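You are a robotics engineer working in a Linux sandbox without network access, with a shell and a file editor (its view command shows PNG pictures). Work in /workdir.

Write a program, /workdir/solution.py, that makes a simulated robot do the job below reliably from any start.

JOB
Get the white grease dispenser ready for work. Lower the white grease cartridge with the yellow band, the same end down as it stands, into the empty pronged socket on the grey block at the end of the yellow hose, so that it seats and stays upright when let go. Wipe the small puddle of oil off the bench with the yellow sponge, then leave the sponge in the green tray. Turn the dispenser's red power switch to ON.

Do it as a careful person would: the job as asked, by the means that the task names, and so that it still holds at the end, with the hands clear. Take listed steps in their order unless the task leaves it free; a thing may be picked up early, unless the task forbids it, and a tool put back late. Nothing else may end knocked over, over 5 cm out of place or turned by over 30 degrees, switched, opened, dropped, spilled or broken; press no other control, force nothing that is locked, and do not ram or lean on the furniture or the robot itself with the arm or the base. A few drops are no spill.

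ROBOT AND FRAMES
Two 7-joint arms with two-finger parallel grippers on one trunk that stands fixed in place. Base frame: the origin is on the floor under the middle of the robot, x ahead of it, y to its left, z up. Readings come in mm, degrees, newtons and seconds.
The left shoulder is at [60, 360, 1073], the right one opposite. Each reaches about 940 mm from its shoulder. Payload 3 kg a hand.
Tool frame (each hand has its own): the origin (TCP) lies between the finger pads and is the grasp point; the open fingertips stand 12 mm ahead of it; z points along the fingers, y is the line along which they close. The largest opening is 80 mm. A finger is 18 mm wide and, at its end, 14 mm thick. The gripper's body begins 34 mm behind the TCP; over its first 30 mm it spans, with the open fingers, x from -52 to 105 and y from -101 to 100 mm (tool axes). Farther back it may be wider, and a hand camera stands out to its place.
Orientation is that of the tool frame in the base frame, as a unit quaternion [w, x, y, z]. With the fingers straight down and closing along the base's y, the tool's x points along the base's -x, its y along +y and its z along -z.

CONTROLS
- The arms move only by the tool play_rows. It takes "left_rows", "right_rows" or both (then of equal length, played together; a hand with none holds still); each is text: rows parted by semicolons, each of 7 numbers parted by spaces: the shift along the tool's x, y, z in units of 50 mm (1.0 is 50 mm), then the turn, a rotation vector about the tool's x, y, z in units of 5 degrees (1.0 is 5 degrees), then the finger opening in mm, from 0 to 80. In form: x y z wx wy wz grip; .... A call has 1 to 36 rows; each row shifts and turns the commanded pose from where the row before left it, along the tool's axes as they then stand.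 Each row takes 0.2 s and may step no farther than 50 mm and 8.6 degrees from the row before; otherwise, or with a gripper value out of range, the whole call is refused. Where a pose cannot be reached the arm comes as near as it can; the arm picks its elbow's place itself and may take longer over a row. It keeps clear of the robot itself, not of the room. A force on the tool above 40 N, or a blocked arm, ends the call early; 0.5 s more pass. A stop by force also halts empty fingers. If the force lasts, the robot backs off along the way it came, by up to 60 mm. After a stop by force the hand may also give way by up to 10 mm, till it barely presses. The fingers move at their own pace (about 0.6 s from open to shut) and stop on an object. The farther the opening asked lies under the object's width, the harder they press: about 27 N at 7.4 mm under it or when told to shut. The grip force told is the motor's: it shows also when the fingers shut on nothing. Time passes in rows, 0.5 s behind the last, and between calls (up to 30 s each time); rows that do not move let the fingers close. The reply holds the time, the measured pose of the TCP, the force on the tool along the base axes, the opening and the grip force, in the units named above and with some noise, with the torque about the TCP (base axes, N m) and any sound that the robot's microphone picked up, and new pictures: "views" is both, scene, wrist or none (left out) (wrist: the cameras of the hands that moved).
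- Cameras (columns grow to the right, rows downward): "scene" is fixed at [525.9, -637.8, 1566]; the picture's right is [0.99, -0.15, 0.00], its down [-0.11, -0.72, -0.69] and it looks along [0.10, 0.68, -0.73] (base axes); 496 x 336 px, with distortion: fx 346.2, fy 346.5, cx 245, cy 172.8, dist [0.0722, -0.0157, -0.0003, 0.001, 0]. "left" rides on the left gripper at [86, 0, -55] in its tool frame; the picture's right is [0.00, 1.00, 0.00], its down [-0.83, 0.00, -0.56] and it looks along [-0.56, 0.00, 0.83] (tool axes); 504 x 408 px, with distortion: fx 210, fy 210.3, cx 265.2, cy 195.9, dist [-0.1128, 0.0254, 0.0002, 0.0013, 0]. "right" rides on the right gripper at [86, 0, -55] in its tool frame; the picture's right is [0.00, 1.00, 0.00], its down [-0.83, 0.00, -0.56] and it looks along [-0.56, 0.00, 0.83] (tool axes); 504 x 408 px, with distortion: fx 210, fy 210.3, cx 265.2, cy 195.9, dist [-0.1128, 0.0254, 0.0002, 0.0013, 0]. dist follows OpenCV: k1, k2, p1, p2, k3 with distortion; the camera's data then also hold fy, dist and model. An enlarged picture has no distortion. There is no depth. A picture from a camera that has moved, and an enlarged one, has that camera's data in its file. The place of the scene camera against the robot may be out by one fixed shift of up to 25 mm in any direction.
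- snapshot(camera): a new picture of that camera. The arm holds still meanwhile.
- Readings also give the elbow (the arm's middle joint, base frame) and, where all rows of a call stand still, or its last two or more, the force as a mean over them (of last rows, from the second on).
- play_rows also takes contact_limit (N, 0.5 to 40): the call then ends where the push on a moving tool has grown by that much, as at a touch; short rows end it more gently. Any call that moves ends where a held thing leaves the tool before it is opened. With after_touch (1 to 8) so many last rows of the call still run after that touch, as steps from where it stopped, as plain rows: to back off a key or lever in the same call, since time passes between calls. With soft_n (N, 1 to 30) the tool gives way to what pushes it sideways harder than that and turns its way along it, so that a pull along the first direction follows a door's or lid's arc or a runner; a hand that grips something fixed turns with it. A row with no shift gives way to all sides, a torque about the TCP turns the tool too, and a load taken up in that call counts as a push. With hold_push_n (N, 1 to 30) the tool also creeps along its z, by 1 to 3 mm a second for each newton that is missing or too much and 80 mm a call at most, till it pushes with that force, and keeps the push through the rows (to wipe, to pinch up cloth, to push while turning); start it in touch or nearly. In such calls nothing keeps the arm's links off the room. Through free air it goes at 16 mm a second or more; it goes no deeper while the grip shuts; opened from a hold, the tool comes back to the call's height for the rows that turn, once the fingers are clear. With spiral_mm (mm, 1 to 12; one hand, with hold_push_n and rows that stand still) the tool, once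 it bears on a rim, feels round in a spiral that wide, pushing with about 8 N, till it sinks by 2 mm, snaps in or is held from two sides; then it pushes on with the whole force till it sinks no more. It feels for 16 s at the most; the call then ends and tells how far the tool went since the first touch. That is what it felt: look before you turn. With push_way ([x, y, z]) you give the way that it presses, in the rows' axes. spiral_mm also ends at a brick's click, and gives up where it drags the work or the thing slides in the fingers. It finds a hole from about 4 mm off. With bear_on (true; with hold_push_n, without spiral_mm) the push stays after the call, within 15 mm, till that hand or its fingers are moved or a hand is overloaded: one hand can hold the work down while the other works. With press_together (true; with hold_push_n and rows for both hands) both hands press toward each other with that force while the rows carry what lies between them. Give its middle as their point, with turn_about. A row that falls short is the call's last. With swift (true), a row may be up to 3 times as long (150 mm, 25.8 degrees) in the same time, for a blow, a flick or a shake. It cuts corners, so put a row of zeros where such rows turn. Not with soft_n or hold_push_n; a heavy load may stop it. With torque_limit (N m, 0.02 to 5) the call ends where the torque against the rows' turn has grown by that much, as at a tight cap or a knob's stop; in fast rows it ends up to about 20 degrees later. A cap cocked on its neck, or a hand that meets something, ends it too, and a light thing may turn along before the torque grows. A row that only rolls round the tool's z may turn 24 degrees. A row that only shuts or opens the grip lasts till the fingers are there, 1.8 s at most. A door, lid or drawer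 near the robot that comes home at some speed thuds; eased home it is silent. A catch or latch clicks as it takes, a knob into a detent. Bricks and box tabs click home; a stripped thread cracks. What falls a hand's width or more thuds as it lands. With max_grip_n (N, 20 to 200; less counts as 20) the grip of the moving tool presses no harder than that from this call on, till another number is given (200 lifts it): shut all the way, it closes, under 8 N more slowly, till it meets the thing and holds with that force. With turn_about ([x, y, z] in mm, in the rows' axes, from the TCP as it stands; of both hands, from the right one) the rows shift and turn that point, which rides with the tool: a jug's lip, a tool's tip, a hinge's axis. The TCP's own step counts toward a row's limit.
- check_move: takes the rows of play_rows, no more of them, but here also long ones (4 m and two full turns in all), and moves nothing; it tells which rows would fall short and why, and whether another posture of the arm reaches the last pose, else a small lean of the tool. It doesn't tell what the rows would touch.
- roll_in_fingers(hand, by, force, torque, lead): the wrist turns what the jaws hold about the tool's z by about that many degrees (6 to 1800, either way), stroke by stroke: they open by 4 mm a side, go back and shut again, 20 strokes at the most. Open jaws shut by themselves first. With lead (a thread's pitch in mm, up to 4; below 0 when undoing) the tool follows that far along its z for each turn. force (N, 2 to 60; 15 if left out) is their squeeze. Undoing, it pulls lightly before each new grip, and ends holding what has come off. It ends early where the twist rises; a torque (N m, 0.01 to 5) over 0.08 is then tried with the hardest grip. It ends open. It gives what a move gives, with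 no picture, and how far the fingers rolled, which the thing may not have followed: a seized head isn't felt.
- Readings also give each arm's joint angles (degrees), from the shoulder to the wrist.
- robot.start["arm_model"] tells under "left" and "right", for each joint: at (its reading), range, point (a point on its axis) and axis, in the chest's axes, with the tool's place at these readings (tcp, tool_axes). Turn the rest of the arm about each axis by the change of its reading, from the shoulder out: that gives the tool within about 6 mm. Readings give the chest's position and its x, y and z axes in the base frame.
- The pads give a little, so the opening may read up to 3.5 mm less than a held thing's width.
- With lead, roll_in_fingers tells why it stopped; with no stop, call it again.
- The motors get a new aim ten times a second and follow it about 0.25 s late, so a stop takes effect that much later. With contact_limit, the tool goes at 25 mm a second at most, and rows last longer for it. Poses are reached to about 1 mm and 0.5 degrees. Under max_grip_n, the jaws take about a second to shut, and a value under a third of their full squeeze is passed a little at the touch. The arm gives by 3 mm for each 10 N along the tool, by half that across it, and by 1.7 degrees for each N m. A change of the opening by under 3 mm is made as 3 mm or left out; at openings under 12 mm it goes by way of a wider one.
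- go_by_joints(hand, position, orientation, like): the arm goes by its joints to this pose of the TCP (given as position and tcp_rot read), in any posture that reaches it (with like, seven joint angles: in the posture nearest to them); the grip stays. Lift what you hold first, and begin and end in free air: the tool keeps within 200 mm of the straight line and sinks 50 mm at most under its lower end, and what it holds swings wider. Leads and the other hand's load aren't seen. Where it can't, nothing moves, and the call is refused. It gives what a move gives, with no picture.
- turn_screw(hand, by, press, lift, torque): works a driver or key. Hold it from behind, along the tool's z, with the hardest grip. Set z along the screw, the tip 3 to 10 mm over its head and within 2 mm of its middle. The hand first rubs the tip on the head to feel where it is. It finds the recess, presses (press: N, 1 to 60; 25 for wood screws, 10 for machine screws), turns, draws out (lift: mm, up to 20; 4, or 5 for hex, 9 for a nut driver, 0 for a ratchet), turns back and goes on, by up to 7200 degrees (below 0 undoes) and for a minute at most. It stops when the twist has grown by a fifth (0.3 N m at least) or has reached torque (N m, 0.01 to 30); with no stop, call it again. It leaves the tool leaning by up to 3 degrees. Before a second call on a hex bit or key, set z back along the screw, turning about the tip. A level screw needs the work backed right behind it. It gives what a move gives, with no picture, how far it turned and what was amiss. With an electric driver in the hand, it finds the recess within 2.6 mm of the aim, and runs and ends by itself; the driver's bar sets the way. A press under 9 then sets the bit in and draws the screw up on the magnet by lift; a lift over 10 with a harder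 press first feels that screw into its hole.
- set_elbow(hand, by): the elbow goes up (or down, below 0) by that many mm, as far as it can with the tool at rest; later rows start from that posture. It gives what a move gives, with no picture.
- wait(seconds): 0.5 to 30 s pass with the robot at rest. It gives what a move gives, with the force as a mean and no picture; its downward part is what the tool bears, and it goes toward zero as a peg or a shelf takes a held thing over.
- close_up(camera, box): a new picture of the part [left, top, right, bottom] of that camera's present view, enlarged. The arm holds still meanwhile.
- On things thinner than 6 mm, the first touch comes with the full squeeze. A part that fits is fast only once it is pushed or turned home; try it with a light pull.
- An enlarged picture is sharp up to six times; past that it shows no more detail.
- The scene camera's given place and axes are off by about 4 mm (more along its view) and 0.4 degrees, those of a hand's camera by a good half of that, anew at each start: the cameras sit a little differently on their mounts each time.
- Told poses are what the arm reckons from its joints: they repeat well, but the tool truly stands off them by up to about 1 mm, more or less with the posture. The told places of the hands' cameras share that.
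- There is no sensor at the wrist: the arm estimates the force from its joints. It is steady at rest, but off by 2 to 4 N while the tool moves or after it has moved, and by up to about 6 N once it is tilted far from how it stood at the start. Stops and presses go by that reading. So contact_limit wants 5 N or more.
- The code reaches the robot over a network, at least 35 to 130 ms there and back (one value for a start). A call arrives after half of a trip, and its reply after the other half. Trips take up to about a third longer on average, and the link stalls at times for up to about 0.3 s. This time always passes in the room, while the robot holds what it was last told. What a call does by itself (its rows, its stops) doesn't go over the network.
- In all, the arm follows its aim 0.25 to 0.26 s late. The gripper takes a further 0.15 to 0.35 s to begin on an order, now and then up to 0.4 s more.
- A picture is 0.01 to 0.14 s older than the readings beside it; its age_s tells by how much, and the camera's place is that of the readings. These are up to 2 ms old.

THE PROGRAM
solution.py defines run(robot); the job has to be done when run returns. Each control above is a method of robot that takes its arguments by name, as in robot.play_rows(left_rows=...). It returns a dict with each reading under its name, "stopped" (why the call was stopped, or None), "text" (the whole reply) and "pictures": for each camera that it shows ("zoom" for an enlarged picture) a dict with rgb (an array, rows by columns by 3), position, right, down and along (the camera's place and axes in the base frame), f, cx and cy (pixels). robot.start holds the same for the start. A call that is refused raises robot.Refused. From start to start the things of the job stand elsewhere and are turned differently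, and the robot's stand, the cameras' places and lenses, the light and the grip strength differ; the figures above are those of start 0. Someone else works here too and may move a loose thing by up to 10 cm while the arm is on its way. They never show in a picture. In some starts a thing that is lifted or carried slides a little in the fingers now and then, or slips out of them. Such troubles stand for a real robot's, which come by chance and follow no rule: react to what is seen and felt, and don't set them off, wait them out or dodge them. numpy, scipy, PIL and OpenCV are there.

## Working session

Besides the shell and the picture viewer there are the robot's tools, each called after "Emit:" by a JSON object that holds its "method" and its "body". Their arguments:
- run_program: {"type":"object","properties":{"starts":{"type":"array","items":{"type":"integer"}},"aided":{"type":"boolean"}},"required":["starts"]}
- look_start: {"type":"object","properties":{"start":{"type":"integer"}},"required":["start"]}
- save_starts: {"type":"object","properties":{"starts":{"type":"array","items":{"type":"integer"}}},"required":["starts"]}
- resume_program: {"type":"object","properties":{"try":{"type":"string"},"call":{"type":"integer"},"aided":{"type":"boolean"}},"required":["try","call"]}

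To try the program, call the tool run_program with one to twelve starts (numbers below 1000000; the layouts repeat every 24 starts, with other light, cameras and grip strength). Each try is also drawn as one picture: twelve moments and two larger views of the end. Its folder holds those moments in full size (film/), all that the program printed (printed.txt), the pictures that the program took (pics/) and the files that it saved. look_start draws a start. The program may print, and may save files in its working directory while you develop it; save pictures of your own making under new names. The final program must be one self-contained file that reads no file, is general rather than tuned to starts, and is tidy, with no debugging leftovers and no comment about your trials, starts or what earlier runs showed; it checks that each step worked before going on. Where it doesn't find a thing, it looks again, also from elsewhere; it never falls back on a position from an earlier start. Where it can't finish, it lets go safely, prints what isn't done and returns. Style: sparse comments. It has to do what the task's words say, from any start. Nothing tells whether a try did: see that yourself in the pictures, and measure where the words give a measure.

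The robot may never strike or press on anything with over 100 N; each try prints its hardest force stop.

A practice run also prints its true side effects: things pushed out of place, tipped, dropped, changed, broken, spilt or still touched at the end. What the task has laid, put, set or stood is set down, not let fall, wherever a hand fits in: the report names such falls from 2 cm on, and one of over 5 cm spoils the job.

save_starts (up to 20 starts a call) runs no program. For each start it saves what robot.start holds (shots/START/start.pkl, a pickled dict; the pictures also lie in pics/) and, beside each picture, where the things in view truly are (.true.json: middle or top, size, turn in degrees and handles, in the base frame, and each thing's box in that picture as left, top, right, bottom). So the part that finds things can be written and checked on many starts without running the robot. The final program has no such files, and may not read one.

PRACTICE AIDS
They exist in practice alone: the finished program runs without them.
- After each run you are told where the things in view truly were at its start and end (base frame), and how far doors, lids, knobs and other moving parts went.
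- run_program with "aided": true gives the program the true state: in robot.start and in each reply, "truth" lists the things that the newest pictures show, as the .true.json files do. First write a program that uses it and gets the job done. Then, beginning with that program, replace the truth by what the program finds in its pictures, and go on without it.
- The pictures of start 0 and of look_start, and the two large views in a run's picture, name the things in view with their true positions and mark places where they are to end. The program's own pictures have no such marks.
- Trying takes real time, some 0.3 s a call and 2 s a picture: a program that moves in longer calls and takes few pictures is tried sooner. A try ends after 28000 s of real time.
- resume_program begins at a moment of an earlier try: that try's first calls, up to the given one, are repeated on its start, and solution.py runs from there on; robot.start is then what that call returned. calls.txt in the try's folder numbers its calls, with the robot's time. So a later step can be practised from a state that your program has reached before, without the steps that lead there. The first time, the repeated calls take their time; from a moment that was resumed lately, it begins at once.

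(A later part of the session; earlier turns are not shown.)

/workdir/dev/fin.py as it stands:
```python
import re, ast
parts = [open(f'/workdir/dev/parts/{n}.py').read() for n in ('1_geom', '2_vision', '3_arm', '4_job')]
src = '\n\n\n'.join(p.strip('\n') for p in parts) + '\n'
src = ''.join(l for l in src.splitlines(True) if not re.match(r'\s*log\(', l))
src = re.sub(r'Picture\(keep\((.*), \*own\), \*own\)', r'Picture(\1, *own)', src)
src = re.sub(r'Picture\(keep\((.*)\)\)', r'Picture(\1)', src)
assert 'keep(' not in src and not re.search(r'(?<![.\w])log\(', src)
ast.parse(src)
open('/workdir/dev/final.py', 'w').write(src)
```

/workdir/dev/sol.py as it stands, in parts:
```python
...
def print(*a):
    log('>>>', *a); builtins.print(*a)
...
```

View /workdir/runs/033_start228/film.png

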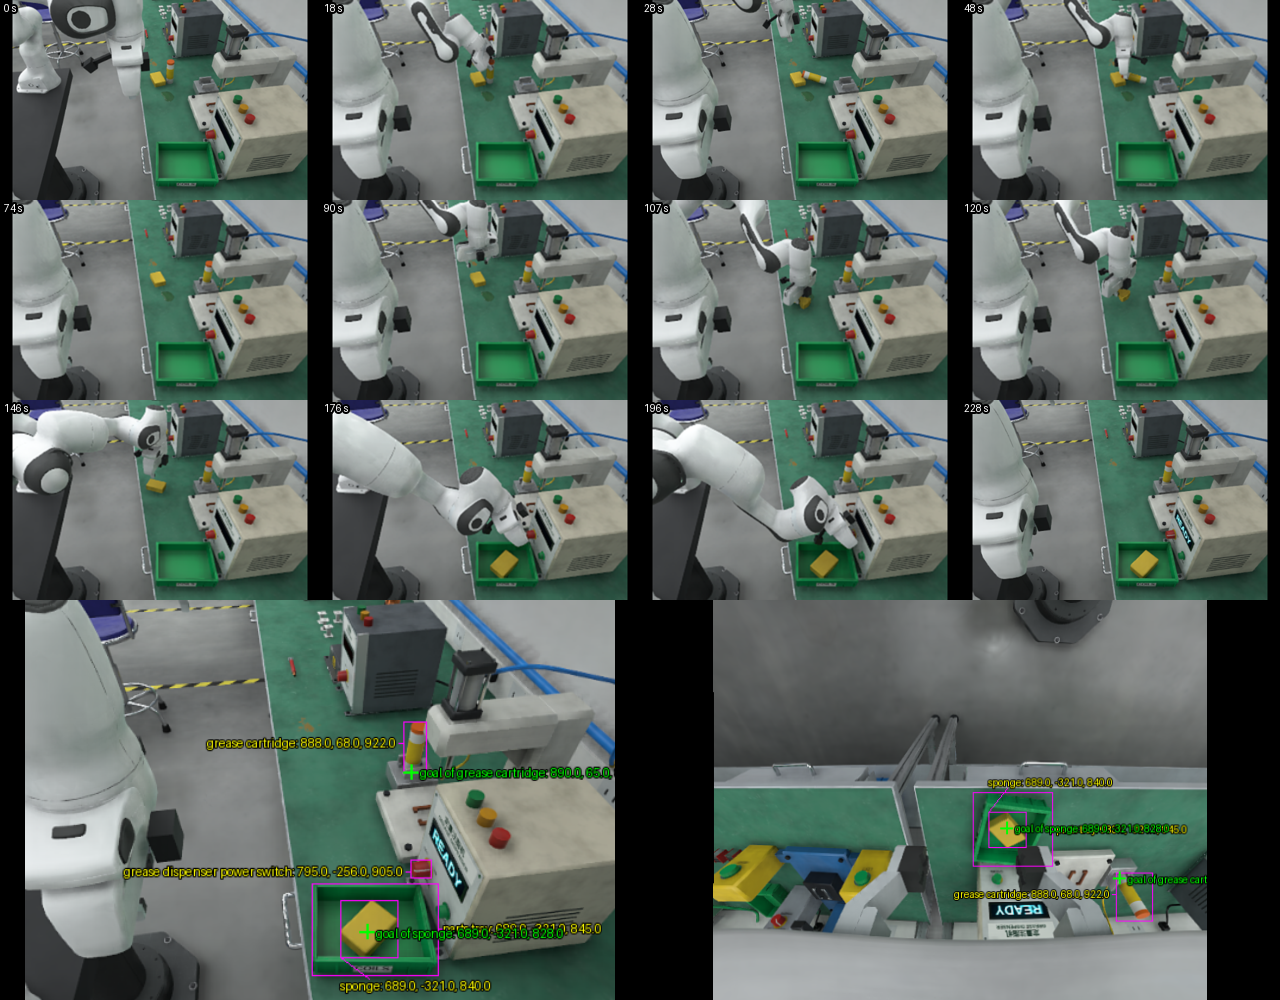

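```bash
cd /workdir; python3 dev/fin.py; cp dev/final.py solution.py; awk 'length>120' solution.py; python3 -m pyflakes solution.py 2>&1 | head; grep -n '#' solution.py; wc -l solution.py; md5sum solution.py
```

```text
python3.13: No module named pyflakes
20:# Station frame: origin on the floor under the socket, x into the bench, y to the left.
52:# Tool frame: palm, rear box, camera, camera stalk and flange.
978:# Ways to hold the cartridge: pitch and roll against its axis, and depth under its top.
1121:    # Looking
1191:    # The cartridge
1343:    # The sponge
1424:    # The oil
1501:    # The tray
1550:    # The switch
1603:    # The whole job
1662 solution.py
9dc3393db34499417822d2ec2c581627  solution.py
```

Emit:
{"method": "run_program", "body": {"starts": [230,228,1081]}}

```text
start 230: the program ran to its end; ended at 159 s after 92 calls; force stops 0; side effects: none; picture: runs/034_start230/film.png
truly, at the start (base frame, mm): grease cartridge middle [375.0, 785.0, 882.0], turned -49.0 degrees; cartridge socket top [583.0, 605.0, 860.0], turned -45.0 degrees; sponge middle [347.0, 530.0, 835.0]; parts tray middle [624.0, 255.0, 845.0], turned 87.0 degrees; grease dispenser power switch middle [743.0, 310.0, 905.0], turned to 0.0 degrees (shut 0.0, open 90.0); grease dispenser grease nozzle middle [686.0, 502.0, 1025.0], slid to -0.0 (shut 0.0, open 77.0); grease dispenser dose button middle [809.0, 252.0, 905.0], slid to -0.0 (shut 0.0, open 2.0)
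truly, at the end (base frame, mm): grease cartridge middle [582.0, 606.0, 922.0], turned -169.0 degrees; cartridge socket top [583.0, 605.0, 860.0], turned -45.0 degrees; sponge middle [623.0, 257.0, 840.0]; parts tray middle [624.0, 255.0, 845.0], turned 87.0 degrees; grease dispenser power switch middle [743.0, 310.0, 905.0], turned to 90.0 degrees (shut 0.0, open 90.0); grease dispenser grease nozzle middle [686.0, 502.0, 1025.0], slid to -0.0 (shut 0.0, open 77.0)
truly, parts that move: grease dispenser power switch turns from 0 (shut) to 90 (open) degrees: 0 at the start, 0 to 90 on the way, 90 at the end; grease dispenser grease nozzle slides from 0 (shut) to 77 (open) mm: -0 at the start, -0 to -0 on the way, -0 at the end; grease dispenser dose button slides from 0 (shut) to 2 (open) mm: -0 at the start, -0 to -0 on the way, -0 at the end; solder pot power switch turns from 0 (shut) to 90 (open) degrees: 0 at the start, 0 to 0 on the way, 0 at the end; coil bench right drawer slides from 0 (shut) to 336 (open) mm: 0 at the start, 0 to 0 on the way, 0 at the end; staking press left button slides from 0 (shut) to 2 (open) mm: -0 at the start, -0 to -0 on the way, -0 at the end
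Done.

start 228: the program ran to its end; ended at 194 s after 112 calls; force stops 0; side effects: none; picture: runs/034_start228/film.png
truly, at the start (base frame, mm): grease cartridge middle [732.0, 168.0, 882.0], turned -89.0 degrees; cartridge socket top [890.0, 65.0, 860.0], turned -90.0 degrees; sponge middle [670.0, 180.0, 835.0]; parts tray middle [689.0, -321.0, 845.0], turned -9.0 degrees; grease dispenser power switch middle [795.0, -256.0, 905.0], turned to 0.0 degrees (shut 0.0, open 90.0); grease dispenser dose button middle [801.0, -344.0, 905.0], slid to -0.0 (shut 0.0, open 2.0); grease dispenser grease nozzle middle [890.0, -80.0, 1025.0], slid to -0.0 (shut 0.0, open 77.0); solder pot power switch middle [795.0, 470.0, 905.0], turned to 0.0 degrees (shut 0.0, open 90.0)
truly, at the end (base frame, mm): grease cartridge middle [889.0, 65.0, 923.0], turned -104.0 degrees; cartridge socket top [890.0, 65.0, 860.0], turned -90.0 degrees; sponge middle [690.0, -322.0, 840.0]; parts tray middle [689.0, -321.0, 845.0], turned -9.0 degrees; grease dispenser power switch middle [795.0, -256.0, 905.0], turned to 90.0 degrees (shut 0.0, open 90.0)
truly, parts that move: grease dispenser power switch turns from 0 (shut) to 90 (open) degrees: 0 at the start, 0 to 90 on the way, 90 at the end; grease dispenser dose button slides from 0 (shut) to 2 (open) mm: -0 at the start, -0 to -0 on the way, -0 at the end; grease dispenser grease nozzle slides from 0 (shut) to 77 (open) mm: -0 at the start, -0 to -0 on the way, -0 at the end; solder pot power switch turns from 0 (shut) to 90 (open) degrees: 0 at the start, 0 to 0 on the way, 0 at the end; coil bench right drawer slides from 0 (shut) to 336 (open) mm: 0 at the start, 0 to 0 on the way, 0 at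 the end; staking press left button slides from 0 (shut) to 2 (open) mm: -0 at the start, -0 to -0 on the way, -0 at the end
Done.

start 1081: the program ran to its end; ended at 157 s after 94 calls; force stops 0; side effects: none; picture: runs/034_start1081/film.png
truly, at the start (base frame, mm): grease cartridge middle [367.0, 921.0, 882.0], turned -28.0 degrees; cartridge socket top [548.0, 711.0, 860.0], turned -45.0 degrees; sponge middle [311.0, 637.0, 835.0]; parts tray middle [648.0, 295.0, 845.0], turned 163.0 degrees; grease dispenser power switch middle [708.0, 417.0, 905.0], turned to 0.0 degrees (shut 0.0, open 90.0); solder pot power switch middle [194.0, 930.0, 905.0], turned to 0.0 degrees (shut 0.0, open 90.0); crimped cable lead middle [-69.0, 1016.0, 827.0], turned -45.0 degrees
truly, at the end (base frame, mm): grease cartridge middle [547.0, 711.0, 922.0], turned -139.0 degrees; cartridge socket top [548.0, 711.0, 860.0], turned -45.0 degrees; sponge middle [648.0, 294.0, 840.0]; parts tray middle [648.0, 295.0, 845.0], turned 163.0 degrees; grease dispenser power switch middle [708.0, 417.0, 905.0], turned to 90.0 degrees (shut 0.0, open 90.0); grease dispenser grease nozzle middle [651.0, 608.0, 1025.0], slid to -0.0 (shut 0.0, open 77.0)
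truly, parts that move: grease dispenser power switch turns from 0 (shut) to 90 (open) degrees: 0 at the start, 0 to 90 on the way, 90 at the end; solder pot power switch turns from 0 (shut) to 90 (open) degrees: 0 at the start, 0 to 0 on the way, 0 at the end; grease dispenser grease nozzle slides from 0 (shut) to 77 (open) mm: -0 at the start, -0 to -0 on the way, -0 at the end; coil bench right drawer slides from 0 (shut) to 336 (open) mm: 0 at the start, 0 to 0 on the way, 0 at the end; grease dispenser dose button slides from 0 (shut) to 2 (open) mm: -0 at the start, -0 to -0 on the way, -0 at the end; staking press left button slides from 0 (shut) to 2 (open) mm: -0 at the start, -0 to -0 on the way, -0 at the end
Done.
```

Emit:
{"method": "run_program", "body": {"starts": [236,237,238,239,240,241,242,243,244,245,246,247]}}

```text
start 236: the program ran to its end; ended at 202 s after 113 calls; force stops 0; side effects: none; picture: runs/035_start236/film.png
truly, at the start (base frame, mm): grease cartridge middle [776.0, 401.0, 882.0], turned 106.0 degrees; cartridge socket top [890.0, 115.0, 860.0], turned -90.0 degrees; sponge middle [670.0, 230.0, 835.0]; parts tray middle [695.0, -246.0, 845.0], turned 118.0 degrees; grease dispenser power switch middle [795.0, -206.0, 905.0], turned to 0.0 degrees (shut 0.0, open 90.0); grease dispenser dose button middle [801.0, -294.0, 905.0], slid to -0.0 (shut 0.0, open 2.0); solder pot power switch middle [795.0, 520.0, 905.0], turned to 0.0 degrees (shut 0.0, open 90.0); grease dispenser grease nozzle middle [890.0, -30.0, 1025.0], slid to -0.0 (shut 0.0, open 77.0)
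truly, at the end (base frame, mm): grease cartridge middle [889.0, 116.0, 922.0], turned 56.0 degrees; cartridge socket top [890.0, 115.0, 860.0], turned -90.0 degrees; sponge middle [694.0, -247.0, 840.0]; parts tray middle [695.0, -246.0, 845.0], turned 118.0 degrees; grease dispenser power switch middle [795.0, -206.0, 905.0], turned to 90.0 degrees (shut 0.0, open 90.0)
truly, parts that move: grease dispenser power switch turns from 0 (shut) to 90 (open) degrees: 0 at the start, 0 to 90 on the way, 90 at the end; grease dispenser dose button slides from 0 (shut) to 2 (open) mm: -0 at the start, -0 to -0 on the way, -0 at the end; solder pot power switch turns from 0 (shut) to 90 (open) degrees: 0 at the start, 0 to 0 on the way, 0 at the end; grease dispenser grease nozzle slides from 0 (shut) to 77 (open) mm: -0 at the start, -0 to -0 on the way, -0 at the end; coil bench right drawer slides from 0 (shut) to 336 (open) mm: 0 at the start, 0 to 0 on the way, 0 at the end; staking press left button slides from 0 (shut) to 2 (open) mm: -0 at the start, -0 to -0 on the way, -0 at the end
Done.

start 237: the program ran to its end; ended at 202 s after 117 calls; force stops 0; side effects: none; picture: runs/035_start237/film.png
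truly, at the start (base frame, mm): grease cartridge middle [935.0, 377.0, 882.0], turned 153.0 degrees; cartridge socket top [890.0, 115.0, 860.0], turned -90.0 degrees; sponge middle [670.0, 230.0, 835.0]; parts tray middle [656.0, -100.0, 845.0], turned -8.0 degrees; grease dispenser power switch middle [795.0, -206.0, 905.0], turned to 0.0 degrees (shut 0.0, open 90.0); grease dispenser dose button middle [801.0, -294.0, 905.0], slid to -0.0 (shut 0.0, open 2.0); grease dispenser grease nozzle middle [890.0, -30.0, 1025.0], slid to -0.0 (shut 0.0, open 77.0); solder pot power switch middle [795.0, 520.0, 905.0], turned to 0.0 degrees (shut 0.0, open 90.0); coil bench right drawer middle [709.0, -170.0, 721.0], slid to 0.0 (shut 0.0, open 336.0)
truly, at the end (base frame, mm): grease cartridge middle [890.0, 115.0, 922.0], turned -111.0 degrees; cartridge socket top [890.0, 115.0, 860.0], turned -90.0 degrees; sponge middle [657.0, -97.0, 840.0]; parts tray middle [656.0, -100.0, 845.0], turned -8.0 degrees; grease dispenser power switch middle [795.0, -206.0, 905.0], turned to 90.0 degrees (shut 0.0, open 90.0)
truly, parts that move: grease dispenser power switch turns from 0 (shut) to 90 (open) degrees: 0 at the start, 0 to 90 on the way, 90 at the end; grease dispenser dose button slides from 0 (shut) to 2 (open) mm: -0 at the start, -0 to -0 on the way, -0 at the end; grease dispenser grease nozzle slides from 0 (shut) to 77 (open) mm: -0 at the start, -0 to -0 on the way, -0 at the end; solder pot power switch turns from 0 (shut) to 90 (open) degrees: 0 at the start, 0 to 0 on the way, 0 at the end; coil bench right drawer slides from 0 (shut) to 336 (open) mm: 0 at the start, 0 to 0 on the way, 0 at the end; staking press left button slides from 0 (shut)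 to 2 (open) mm: -0 at the start, -0 to -0 on the way, -0 at the end
seat_cartridge: the cartridge slipped out of the fingers
Done.

start 238: the program ran to its end; ended at 199 s after 115 calls; force stops 0; side effects: none; picture: runs/035_start238/film.png
truly, at the start (base frame, mm): grease cartridge middle [655.0, 263.0, 882.0], turned -64.0 degrees; cartridge socket top [890.0, 65.0, 860.0], turned -90.0 degrees; sponge middle [670.0, 180.0, 835.0]; parts tray middle [692.0, -264.0, 845.0], turned 122.0 degrees; grease dispenser power switch middle [795.0, -256.0, 905.0], turned to 0.0 degrees (shut 0.0, open 90.0); grease dispenser dose button middle [801.0, -344.0, 905.0], slid to -0.0 (shut 0.0, open 2.0); grease dispenser grease nozzle middle [890.0, -80.0, 1025.0], slid to -0.0 (shut 0.0, open 77.0); solder pot power switch middle [795.0, 470.0, 905.0], turned to 0.0 degrees (shut 0.0, open 90.0); coil bench right drawer middle [709.0, -220.0, 721.0], slid to 0.0 (shut 0.0, open 336.0)
truly, at the end (base frame, mm): grease cartridge middle [889.0, 65.0, 922.0], turned -84.0 degrees; cartridge socket top [890.0, 65.0, 860.0], turned -90.0 degrees; sponge middle [691.0, -263.0, 840.0]; parts tray middle [692.0, -264.0, 845.0], turned 122.0 degrees; grease dispenser power switch middle [795.0, -256.0, 905.0], turned to 90.0 degrees (shut 0.0, open 90.0)
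truly, parts that move: grease dispenser power switch turns from 0 (shut) to 90 (open) degrees: 0 at the start, 0 to 90 on the way, 90 at the end; grease dispenser dose button slides from 0 (shut) to 2 (open) mm: -0 at the start, -0 to -0 on the way, -0 at the end; grease dispenser grease nozzle slides from 0 (shut) to 77 (open) mm: -0 at the start, -0 to -0 on the way, -0 at the end; solder pot power switch turns from 0 (shut) to 90 (open) degrees: 0 at the start, 0 to 0 on the way, 0 at the end; coil bench right drawer slides from 0 (shut) to 336 (open) mm: 0 at the start, 0 to 0 on the way, 0 at the end; staking press left button slides from 0 (shut) to 2 (open) mm: -0 at the start, -0 to -0 on the way, -0 at the end
Done.

start 239: the program ran to its end; ended at 173 s after 100 calls; force stops 0; side effects: none; picture: runs/035_start239/film.png
truly, at the start (base frame, mm): grease cartridge middle [758.0, 123.0, 882.0], turned -139.0 degrees; cartridge socket top [890.0, 15.0, 860.0], turned -90.0 degrees; sponge middle [670.0, 130.0, 835.0]; parts tray middle [701.0, -267.0, 845.0], turned -91.0 degrees; grease dispenser power switch middle [795.0, -306.0, 905.0], turned to 0.0 degrees (shut 0.0, open 90.0); solder pot power switch middle [795.0, 420.0, 905.0], turned to 0.0 degrees (shut 0.0, open 90.0); grease dispenser grease nozzle middle [890.0, -130.0, 1025.0], slid to -0.0 (shut 0.0, open 77.0); grease dispenser dose button middle [801.0, -394.0, 905.0], slid to -0.0 (shut 0.0, open 2.0)
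truly, at the end (base frame, mm): grease cartridge middle [889.0, 16.0, 922.0], turned -149.0 degrees; cartridge socket top [890.0, 15.0, 860.0], turned -90.0 degrees; sponge middle [700.0, -267.0, 840.0]; parts tray middle [701.0, -267.0, 845.0], turned -91.0 degrees; grease dispenser power switch middle [795.0, -306.0, 905.0], turned to 88.7 degrees (shut 0.0, open 90.0)
truly, parts that move: grease dispenser power switch turns from 0 (shut) to 90 (open) degrees: 0 at the start, 0 to 88.7 on the way, 88.7 at the end; solder pot power switch turns from 0 (shut) to 90 (open) degrees: 0 at the start, 0 to 0 on the way, 0 at the end; grease dispenser grease nozzle slides from 0 (shut) to 77 (open) mm: -0 at the start, -0 to -0 on the way, -0 at the end; grease dispenser dose button slides from 0 (shut) to 2 (open) mm: -0 at the start, -0 to -0 on the way, -0 at the end; coil bench right drawer slides from 0 (shut) to 336 (open) mm: 0 at the start, 0 to 0 on the way, 0 at the end
Done.

start 240: the program ran to its end; ended at 195 s after 112 calls; force stops 0; side effects: none; picture: runs/035_start240/film.png
truly, at the start (base frame, mm): grease cartridge middle [803.0, 225.0, 882.0], turned -93.0 degrees; cartridge socket top [890.0, 115.0, 860.0], turned -90.0 degrees; sponge middle [670.0, 230.0, 835.0]; parts tray middle [660.0, -268.0, 845.0], turned 49.0 degrees; grease dispenser power switch middle [795.0, -206.0, 905.0], turned to 0.0 degrees (shut 0.0, open 90.0); grease dispenser dose button middle [801.0, -294.0, 905.0], slid to -0.0 (shut 0.0, open 2.0); grease dispenser grease nozzle middle [890.0, -30.0, 1025.0], slid to -0.0 (shut 0.0, open 77.0); coil bench right drawer middle [709.0, -170.0, 721.0], slid to 0.0 (shut 0.0, open 336.0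)
truly, at the end (base frame, mm): grease cartridge middle [890.0, 115.0, 923.0], turned -113.0 degrees; cartridge socket top [890.0, 115.0, 860.0], turned -90.0 degrees; sponge middle [659.0, -267.0, 840.0]; parts tray middle [660.0, -268.0, 845.0], turned 49.0 degrees; grease dispenser power switch middle [795.0, -206.0, 905.0], turned to 89.9 degrees (shut 0.0, open 90.0)
truly, parts that move: grease dispenser power switch turns from 0 (shut) to 90 (open) degrees: 0 at the start, 0 to 90 on the way, 89.9 at the end; grease dispenser dose button slides from 0 (shut) to 2 (open) mm: -0 at the start, -0 to -0 on the way, -0 at the end; grease dispenser grease nozzle slides from 0 (shut) to 77 (open) mm: -0 at the start, -0 to -0 on the way, -0 at the end; coil bench right drawer slides from 0 (shut) to 336 (open) mm: 0 at the start, 0 to 0 on the way, 0 at the end; solder pot power switch turns from 0 (shut) to 90 (open) degrees: 0 at the start, 0 to 0 on the way, 0 at the end; staking press left button slides from 0 (shut) to 2 (open) mm: -0 at the start, -0 to -0 on the way, -0 at the end
Done.

start 241: the program ran to its end; ended at 167 s after 99 calls; force stops 0; side effects: none; picture: runs/035_start241/film.png
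truly, at the start (base frame, mm): grease cartridge middle [367.0, 921.0, 882.0], turned -28.0 degrees; cartridge socket top [548.0, 711.0, 860.0], turned -45.0 degrees; sponge middle [311.0, 637.0, 835.0]; parts tray middle [648.0, 295.0, 845.0], turned 163.0 degrees; grease dispenser power switch middle [708.0, 417.0, 905.0], turned to 0.0 degrees (shut 0.0, open 90.0); grease dispenser grease nozzle middle [651.0, 608.0, 1025.0], slid to -0.0 (shut 0.0, open 77.0)
truly, at the end (base frame, mm): grease cartridge middle [545.0, 712.0, 922.0], turned -138.0 degrees; cartridge socket top [548.0, 711.0, 860.0], turned -45.0 degrees; sponge middle [651.0, 299.0, 840.0]; parts tray middle [648.0, 295.0, 845.0], turned 163.0 degrees; grease dispenser power switch middle [708.0, 417.0, 905.0], turned to 90.0 degrees (shut 0.0, open 90.0); grease dispenser grease nozzle middle [651.0, 608.0, 1025.0], slid to -0.0 (shut 0.0, open 77.0)
truly, parts that move: grease dispenser power switch turns from 0 (shut) to 90 (open) degrees: 0 at the start, 0 to 90 on the way, 90 at the end; grease dispenser grease nozzle slides from 0 (shut) to 77 (open) mm: -0 at the start, -0 to -0 on the way, -0 at the end; solder pot power switch turns from 0 (shut) to 90 (open) degrees: 0 at the start, 0 to 0 on the way, 0 at the end; coil bench right drawer slides from 0 (shut) to 336 (open) mm: 0 at the start, 0 to 0 on the way, 0 at the end; grease dispenser dose button slides from 0 (shut) to 2 (open) mm: -0 at the start, -0 to -0 on the way, -0 at the end; staking press left button slides from 0 (shut) to 2 (open) mm: -0 at the start, -0 to -0 on the way, -0 at the end
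Done.

start 242: the program ran to its end; ended at 196 s after 114 calls; force stops 0; side effects: none; picture: runs/035_start242/film.png
truly, at the start (base frame, mm): grease cartridge middle [824.0, 311.0, 882.0], turned 130.0 degrees; cartridge socket top [940.0, 65.0, 860.0], turned -90.0 degrees; sponge middle [720.0, 180.0, 835.0]; parts tray middle [731.0, -214.0, 845.0], turned 59.0 degrees; grease dispenser power switch middle [845.0, -256.0, 905.0], turned to 0.0 degrees (shut 0.0, open 90.0); grease dispenser dose button middle [851.0, -344.0, 905.0], slid to -0.0 (shut 0.0, open 2.0); coil bench right drawer middle [759.0, -220.0, 721.0], slid to 0.0 (shut 0.0, open 336.0); grease dispenser grease nozzle middle [940.0, -80.0, 1025.0], slid to -0.0 (shut 0.0, open 77.0); solder pot power switch middle [845.0, 470.0, 905.0], turned to 0.0 degrees (shut 0.0, open 90.0)
truly, at the end (base frame, mm): grease cartridge middle [939.0, 65.0, 922.0], turned 81.0 degrees; cartridge socket top [940.0, 65.0, 860.0], turned -90.0 degrees; sponge middle [732.0, -218.0, 840.0]; parts tray middle [731.0, -214.0, 845.0], turned 59.0 degrees; grease dispenser power switch middle [845.0, -256.0, 905.0], turned to 89.9 degrees (shut 0.0, open 90.0)
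truly, parts that move: grease dispenser power switch turns from 0 (shut) to 90 (open) degrees: 0 at the start, 0 to 90 on the way, 89.9 at the end; grease dispenser dose button slides from 0 (shut) to 2 (open) mm: -0 at the start, -0 to -0 on the way, -0 at the end; coil bench right drawer slides from 0 (shut) to 336 (open) mm: 0 at the start, 0 to 0 on the way, 0 at the end; grease dispenser grease nozzle slides from 0 (shut) to 77 (open) mm: -0 at the start, -0 to -0 on the way, -0 at the end; solder pot power switch turns from 0 (shut) to 90 (open) degrees: 0 at the start, 0 to 0 on the way, 0 at the end; staking press left button slides from 0 (shut) to 2 (open) mm: -0 at the start, -0 to -0 on the way, -0 at the end
Done.

start 243: the program ran to its end; ended at 166 s after 96 calls; force stops 0; side effects: none; picture: runs/035_start243/film.png
truly, at the start (base frame, mm): grease cartridge middle [735.0, 197.0, 882.0], turned -66.0 degrees; cartridge socket top [890.0, 15.0, 860.0], turned -90.0 degrees; sponge middle [670.0, 130.0, 835.0]; parts tray middle [662.0, -381.0, 845.0], turned 71.0 degrees; grease dispenser power switch middle [795.0, -306.0, 905.0], turned to 0.0 degrees (shut 0.0, open 90.0); solder pot power switch middle [795.0, 420.0, 905.0], turned to 0.0 degrees (shut 0.0, open 90.0); grease dispenser dose button middle [801.0, -394.0, 905.0], slid to -0.0 (shut 0.0, open 2.0); grease dispenser grease nozzle middle [890.0, -130.0, 1025.0], slid to -0.0 (shut 0.0, open 77.0)
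truly, at the end (base frame, mm): grease cartridge middle [887.0, 16.0, 922.0], turned -86.0 degrees; cartridge socket top [890.0, 15.0, 860.0], turned -90.0 degrees; sponge middle [661.0, -379.0, 840.0]; parts tray middle [662.0, -381.0, 845.0], turned 70.0 degrees; grease dispenser power switch middle [795.0, -306.0, 905.0], turned to 89.0 degrees (shut 0.0, open 90.0)
truly, parts that move: grease dispenser power switch turns from 0 (shut) to 90 (open) degrees: 0 at the start, 0 to 89 on the way, 89 at the end; solder pot power switch turns from 0 (shut) to 90 (open) degrees: 0 at the start, 0 to 0 on the way, 0 at the end; grease dispenser dose button slides from 0 (shut) to 2 (open) mm: -0 at the start, -0 to -0 on the way, -0 at the end; grease dispenser grease nozzle slides from 0 (shut) to 77 (open) mm: -0 at the start, -0 to -0 on the way, -0 at the end; coil bench right drawer slides from 0 (shut) to 336 (open) mm: 0 at the start, 0 to 0 on the way, 0 at the end; staking press left button slides from 0 (shut) to 2 (open) mm: -0 at the start, -0 to -0 on the way, -0 at the end
Done.

start 244: the program ran to its end; ended at 191 s after 114 calls; force stops 0; side effects: none; picture: runs/035_start244/film.png
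truly, at the start (base frame, mm): grease cartridge middle [842.0, 345.0, 882.0], turned 125.0 degrees; cartridge socket top [890.0, 115.0, 860.0], turned -90.0 degrees; sponge middle [670.0, 230.0, 835.0]; parts tray middle [668.0, -250.0, 845.0], turned 87.0 degrees; grease dispenser power switch middle [795.0, -206.0, 905.0], turned to 0.0 degrees (shut 0.0, open 90.0); grease dispenser dose button middle [801.0, -294.0, 905.0], slid to -0.0 (shut 0.0, open 2.0); solder pot power switch middle [795.0, 520.0, 905.0], turned to 0.0 degrees (shut 0.0, open 90.0); grease dispenser grease nozzle middle [890.0, -30.0, 1025.0], slid to -0.0 (shut 0.0, open 77.0)
truly, at the end (base frame, mm): grease cartridge middle [887.0, 116.0, 923.0], turned 54.0 degrees; cartridge socket top [890.0, 115.0, 860.0], turned -90.0 degrees; sponge middle [668.0, -256.0, 840.0]; parts tray middle [668.0, -250.0, 845.0], turned 87.0 degrees; grease dispenser power switch middle [795.0, -206.0, 905.0], turned to 90.0 degrees (shut 0.0, open 90.0)
truly, parts that move: grease dispenser power switch turns from 0 (shut) to 90 (open) degrees: 0 at the start, 0 to 90 on the way, 90 at the end; grease dispenser dose button slides from 0 (shut) to 2 (open) mm: -0 at the start, -0 to -0 on the way, -0 at the end; solder pot power switch turns from 0 (shut) to 90 (open) degrees: 0 at the start, 0 to 0 on the way, 0 at the end; grease dispenser grease nozzle slides from 0 (shut) to 77 (open) mm: -0 at the start, -0 to -0 on the way, -0 at the end; coil bench right drawer slides from 0 (shut) to 336 (open) mm: 0 at the start, 0 to 0 on the way, 0 at the end; staking press left button slides from 0 (shut) to 2 (open) mm: -0 at the start, -0 to -0 on the way, -0 at the end
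Done.

start 245: the program ran to its end; ended at 199 s after 113 calls; force stops 0; side effects: none; picture: runs/035_start245/film.png
truly, at the start (base frame, mm): grease cartridge middle [905.0, 273.0, 882.0], turned -135.0 degrees; cartridge socket top [890.0, 65.0, 860.0], turned -90.0 degrees; sponge middle [670.0, 180.0, 835.0]; parts tray middle [692.0, -271.0, 845.0], turned -178.0 degrees; grease dispenser power switch middle [795.0, -256.0, 905.0], turned to 0.0 degrees (shut 0.0, open 90.0); grease dispenser dose button middle [801.0, -344.0, 905.0], slid to -0.0 (shut 0.0, open 2.0); solder pot power switch middle [795.0, 470.0, 905.0], turned to 0.0 degrees (shut 0.0, open 90.0)
truly, at the end (base frame, mm): grease cartridge middle [891.0, 66.0, 922.0], turned 165.0 degrees; cartridge socket top [890.0, 65.0, 860.0], turned -90.0 degrees; sponge middle [690.0, -273.0, 840.0]; parts tray middle [692.0, -271.0, 845.0], turned -178.0 degrees; grease dispenser power switch middle [795.0, -256.0, 905.0], turned to 90.0 degrees (shut 0.0, open 90.0)
truly, parts that move: grease dispenser power switch turns from 0 (shut) to 90 (open) degrees: 0 at the start, 0 to 90 on the way, 90 at the end; grease dispenser dose button slides from 0 (shut) to 2 (open) mm: -0 at the start, -0 to -0 on the way, -0 at the end; solder pot power switch turns from 0 (shut) to 90 (open) degrees: 0 at the start, 0 to 0 on the way, 0 at the end; grease dispenser grease nozzle slides from 0 (shut) to 77 (open) mm: -0 at the start, -0 to -0 on the way, -0 at the end; coil bench right drawer slides from 0 (shut) to 336 (open) mm: 0 at the start, 0 to 0 on the way, 0 at the end; staking press left button slides from 0 (shut) to 2 (open) mm: -0 at the start, -0 to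 -0 on the way, -0 at the end
Done.

start 246: the program ran to its end; ended at 174 s after 96 calls; force stops 0; side effects: none; picture: runs/035_start246/film.png
truly, at the start (base frame, mm): grease cartridge middle [773.0, 266.0, 882.0], turned 91.0 degrees; cartridge socket top [890.0, 15.0, 860.0], turned -90.0 degrees; sponge middle [670.0, 130.0, 835.0]; parts tray middle [635.0, -239.0, 845.0], turned -94.0 degrees; grease dispenser power switch middle [795.0, -306.0, 905.0], turned to 0.0 degrees (shut 0.0, open 90.0); solder pot power switch middle [795.0, 420.0, 905.0], turned to 0.0 degrees (shut 0.0, open 90.0); grease dispenser grease nozzle middle [890.0, -130.0, 1025.0], slid to -0.0 (shut 0.0, open 77.0)
truly, at the end (base frame, mm): grease cartridge middle [889.0, 16.0, 922.0], turned 71.0 degrees; cartridge socket top [890.0, 15.0, 860.0], turned -90.0 degrees; sponge middle [635.0, -239.0, 840.0]; parts tray middle [635.0, -239.0, 845.0], turned -94.0 degrees; grease dispenser power switch middle [795.0, -306.0, 905.0], turned to 90.0 degrees (shut 0.0, open 90.0)
truly, parts that move: grease dispenser power switch turns from 0 (shut) to 90 (open) degrees: 0 at the start, 0 to 90 on the way, 90 at the end; solder pot power switch turns from 0 (shut) to 90 (open) degrees: 0 at the start, 0 to 0 on the way, 0 at the end; grease dispenser grease nozzle slides from 0 (shut) to 77 (open) mm: -0 at the start, -0 to -0 on the way, -0 at the end; coil bench right drawer slides from 0 (shut) to 336 (open) mm: 0 at the start, 0 to 0 on the way, 0 at the end; grease dispenser dose button slides from 0 (shut) to 2 (open) mm: -0 at the start, -0 to -0 on the way, -0 at the end
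Done.

start 247: the program ran to its end; ended at 160 s after 99 calls; force stops 0; side effects: none; picture: runs/035_start247/film.png
truly, at the start (base frame, mm): grease cartridge middle [713.0, 316.0, 882.0], turned -22.0 degrees; cartridge socket top [890.0, 115.0, 860.0], turned -90.0 degrees; sponge middle [670.0, 230.0, 835.0]; parts tray middle [658.0, -61.0, 845.0], turned 23.0 degrees; grease dispenser power switch middle [795.0, -206.0, 905.0], turned to 0.0 degrees (shut 0.0, open 90.0); grease dispenser grease nozzle middle [890.0, -30.0, 1025.0], slid to -0.0 (shut 0.0, open 77.0); grease dispenser dose button middle [801.0, -294.0, 905.0], slid to -0.0 (shut 0.0, open 2.0); coil bench right drawer middle [709.0, -170.0, 721.0], slid to 0.0 (shut 0.0, open 336.0)
truly, at the end (base frame, mm): grease cartridge middle [890.0, 117.0, 922.0], turned -52.0 degrees; cartridge socket top [890.0, 115.0, 860.0], turned -90.0 degrees; sponge middle [660.0, -62.0, 840.0]; parts tray middle [658.0, -61.0, 845.0], turned 23.0 degrees; grease dispenser power switch middle [795.0, -206.0, 905.0], turned to 90.0 degrees (shut 0.0, open 90.0)
truly, parts that move: grease dispenser power switch turns from 0 (shut) to 90 (open) degrees: 0 at the start, 0 to 90 on the way, 90 at the end; grease dispenser grease nozzle slides from 0 (shut) to 77 (open) mm: -0 at the start, -0 to -0 on the way, -0 at the end; grease dispenser dose button slides from 0 (shut) to 2 (open) mm: -0 at the start, -0 to -0 on the way, -0 at the end; coil bench right drawer slides from 0 (shut) to 336 (open) mm: 0 at the start, 0 to 0 on the way, 0 at the end; solder pot power switch turns from 0 (shut) to 90 (open) degrees: 0 at the start, 0 to 0 on the way, 0 at the end; staking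 press left button slides from 0 (shut) to 2 (open) mm: -0 at the start, -0 to -0 on the way, -0 at the end
Done.
```

```bash
cd /workdir/dev; cat oilv.py; python3 oilv.py 035; python3 -c "
import cv2; print(cv2.imread('/tmp/v.png').shape)"
```

```text
import sys,glob,json,numpy as np,cv2
from lib import *
from sol import *
ims=[]
for d in sorted(glob.glob(f'/workdir/runs/{int(sys.argv[1]):03d}_start*')):
    s=int(d.split('start')[1]); k=truth(s%24)['cartridge socket']; st=flat_pose(*k['top'][:2],k['yaw']+90)
    mid=placed(st,(-187,-7,820)); u,w=np.meshgrid(np.arange(-112,-262,-.75),np.arange(68,-82,-.75),indexing='ij')
    pts=placed(st,np.stack([u,w,u*0+820],-1)); views=[]
    for f in sorted(glob.glob(d+'/pics/*_left.png')+glob.glob(d+'/pics/*_right.png')):
        j=json.load(open(f[:-4]+'.json')); j=j.get('camera',j) if isinstance(j.get('camera'),dict) else j
        j['rgb']=cv2.imread(f)[...,::-1]; pic=Picture(j)
        way=mid-pic.eye
        if np.linalg.norm(way)<400 and angle(way,pic.axes[2])<32:
            im=pic.sample(np.asarray(j['rgb'],np.float32),pic.project(pts))
            c=im[55:145,55:145]
            if ((c[...,0]/(c[...,1]+1)<0.85).mean()>0.97): views.append((int(f.split('/')[-1][:3]),im))
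    pair=[]
    for n,im in (views[0],views[-1]):
        im=np.clip(im*(140/np.median(im[...,1])),0,255).astype(np.uint8); cv2.putText(im,f'{s} #{n}',(5,18),0,0.55,(255,0,255),2); pair.append(im)
    ims.append(np.hstack(pair))
save('/tmp/v.png',grid(ims,4))
(600, 1600, 3)
```

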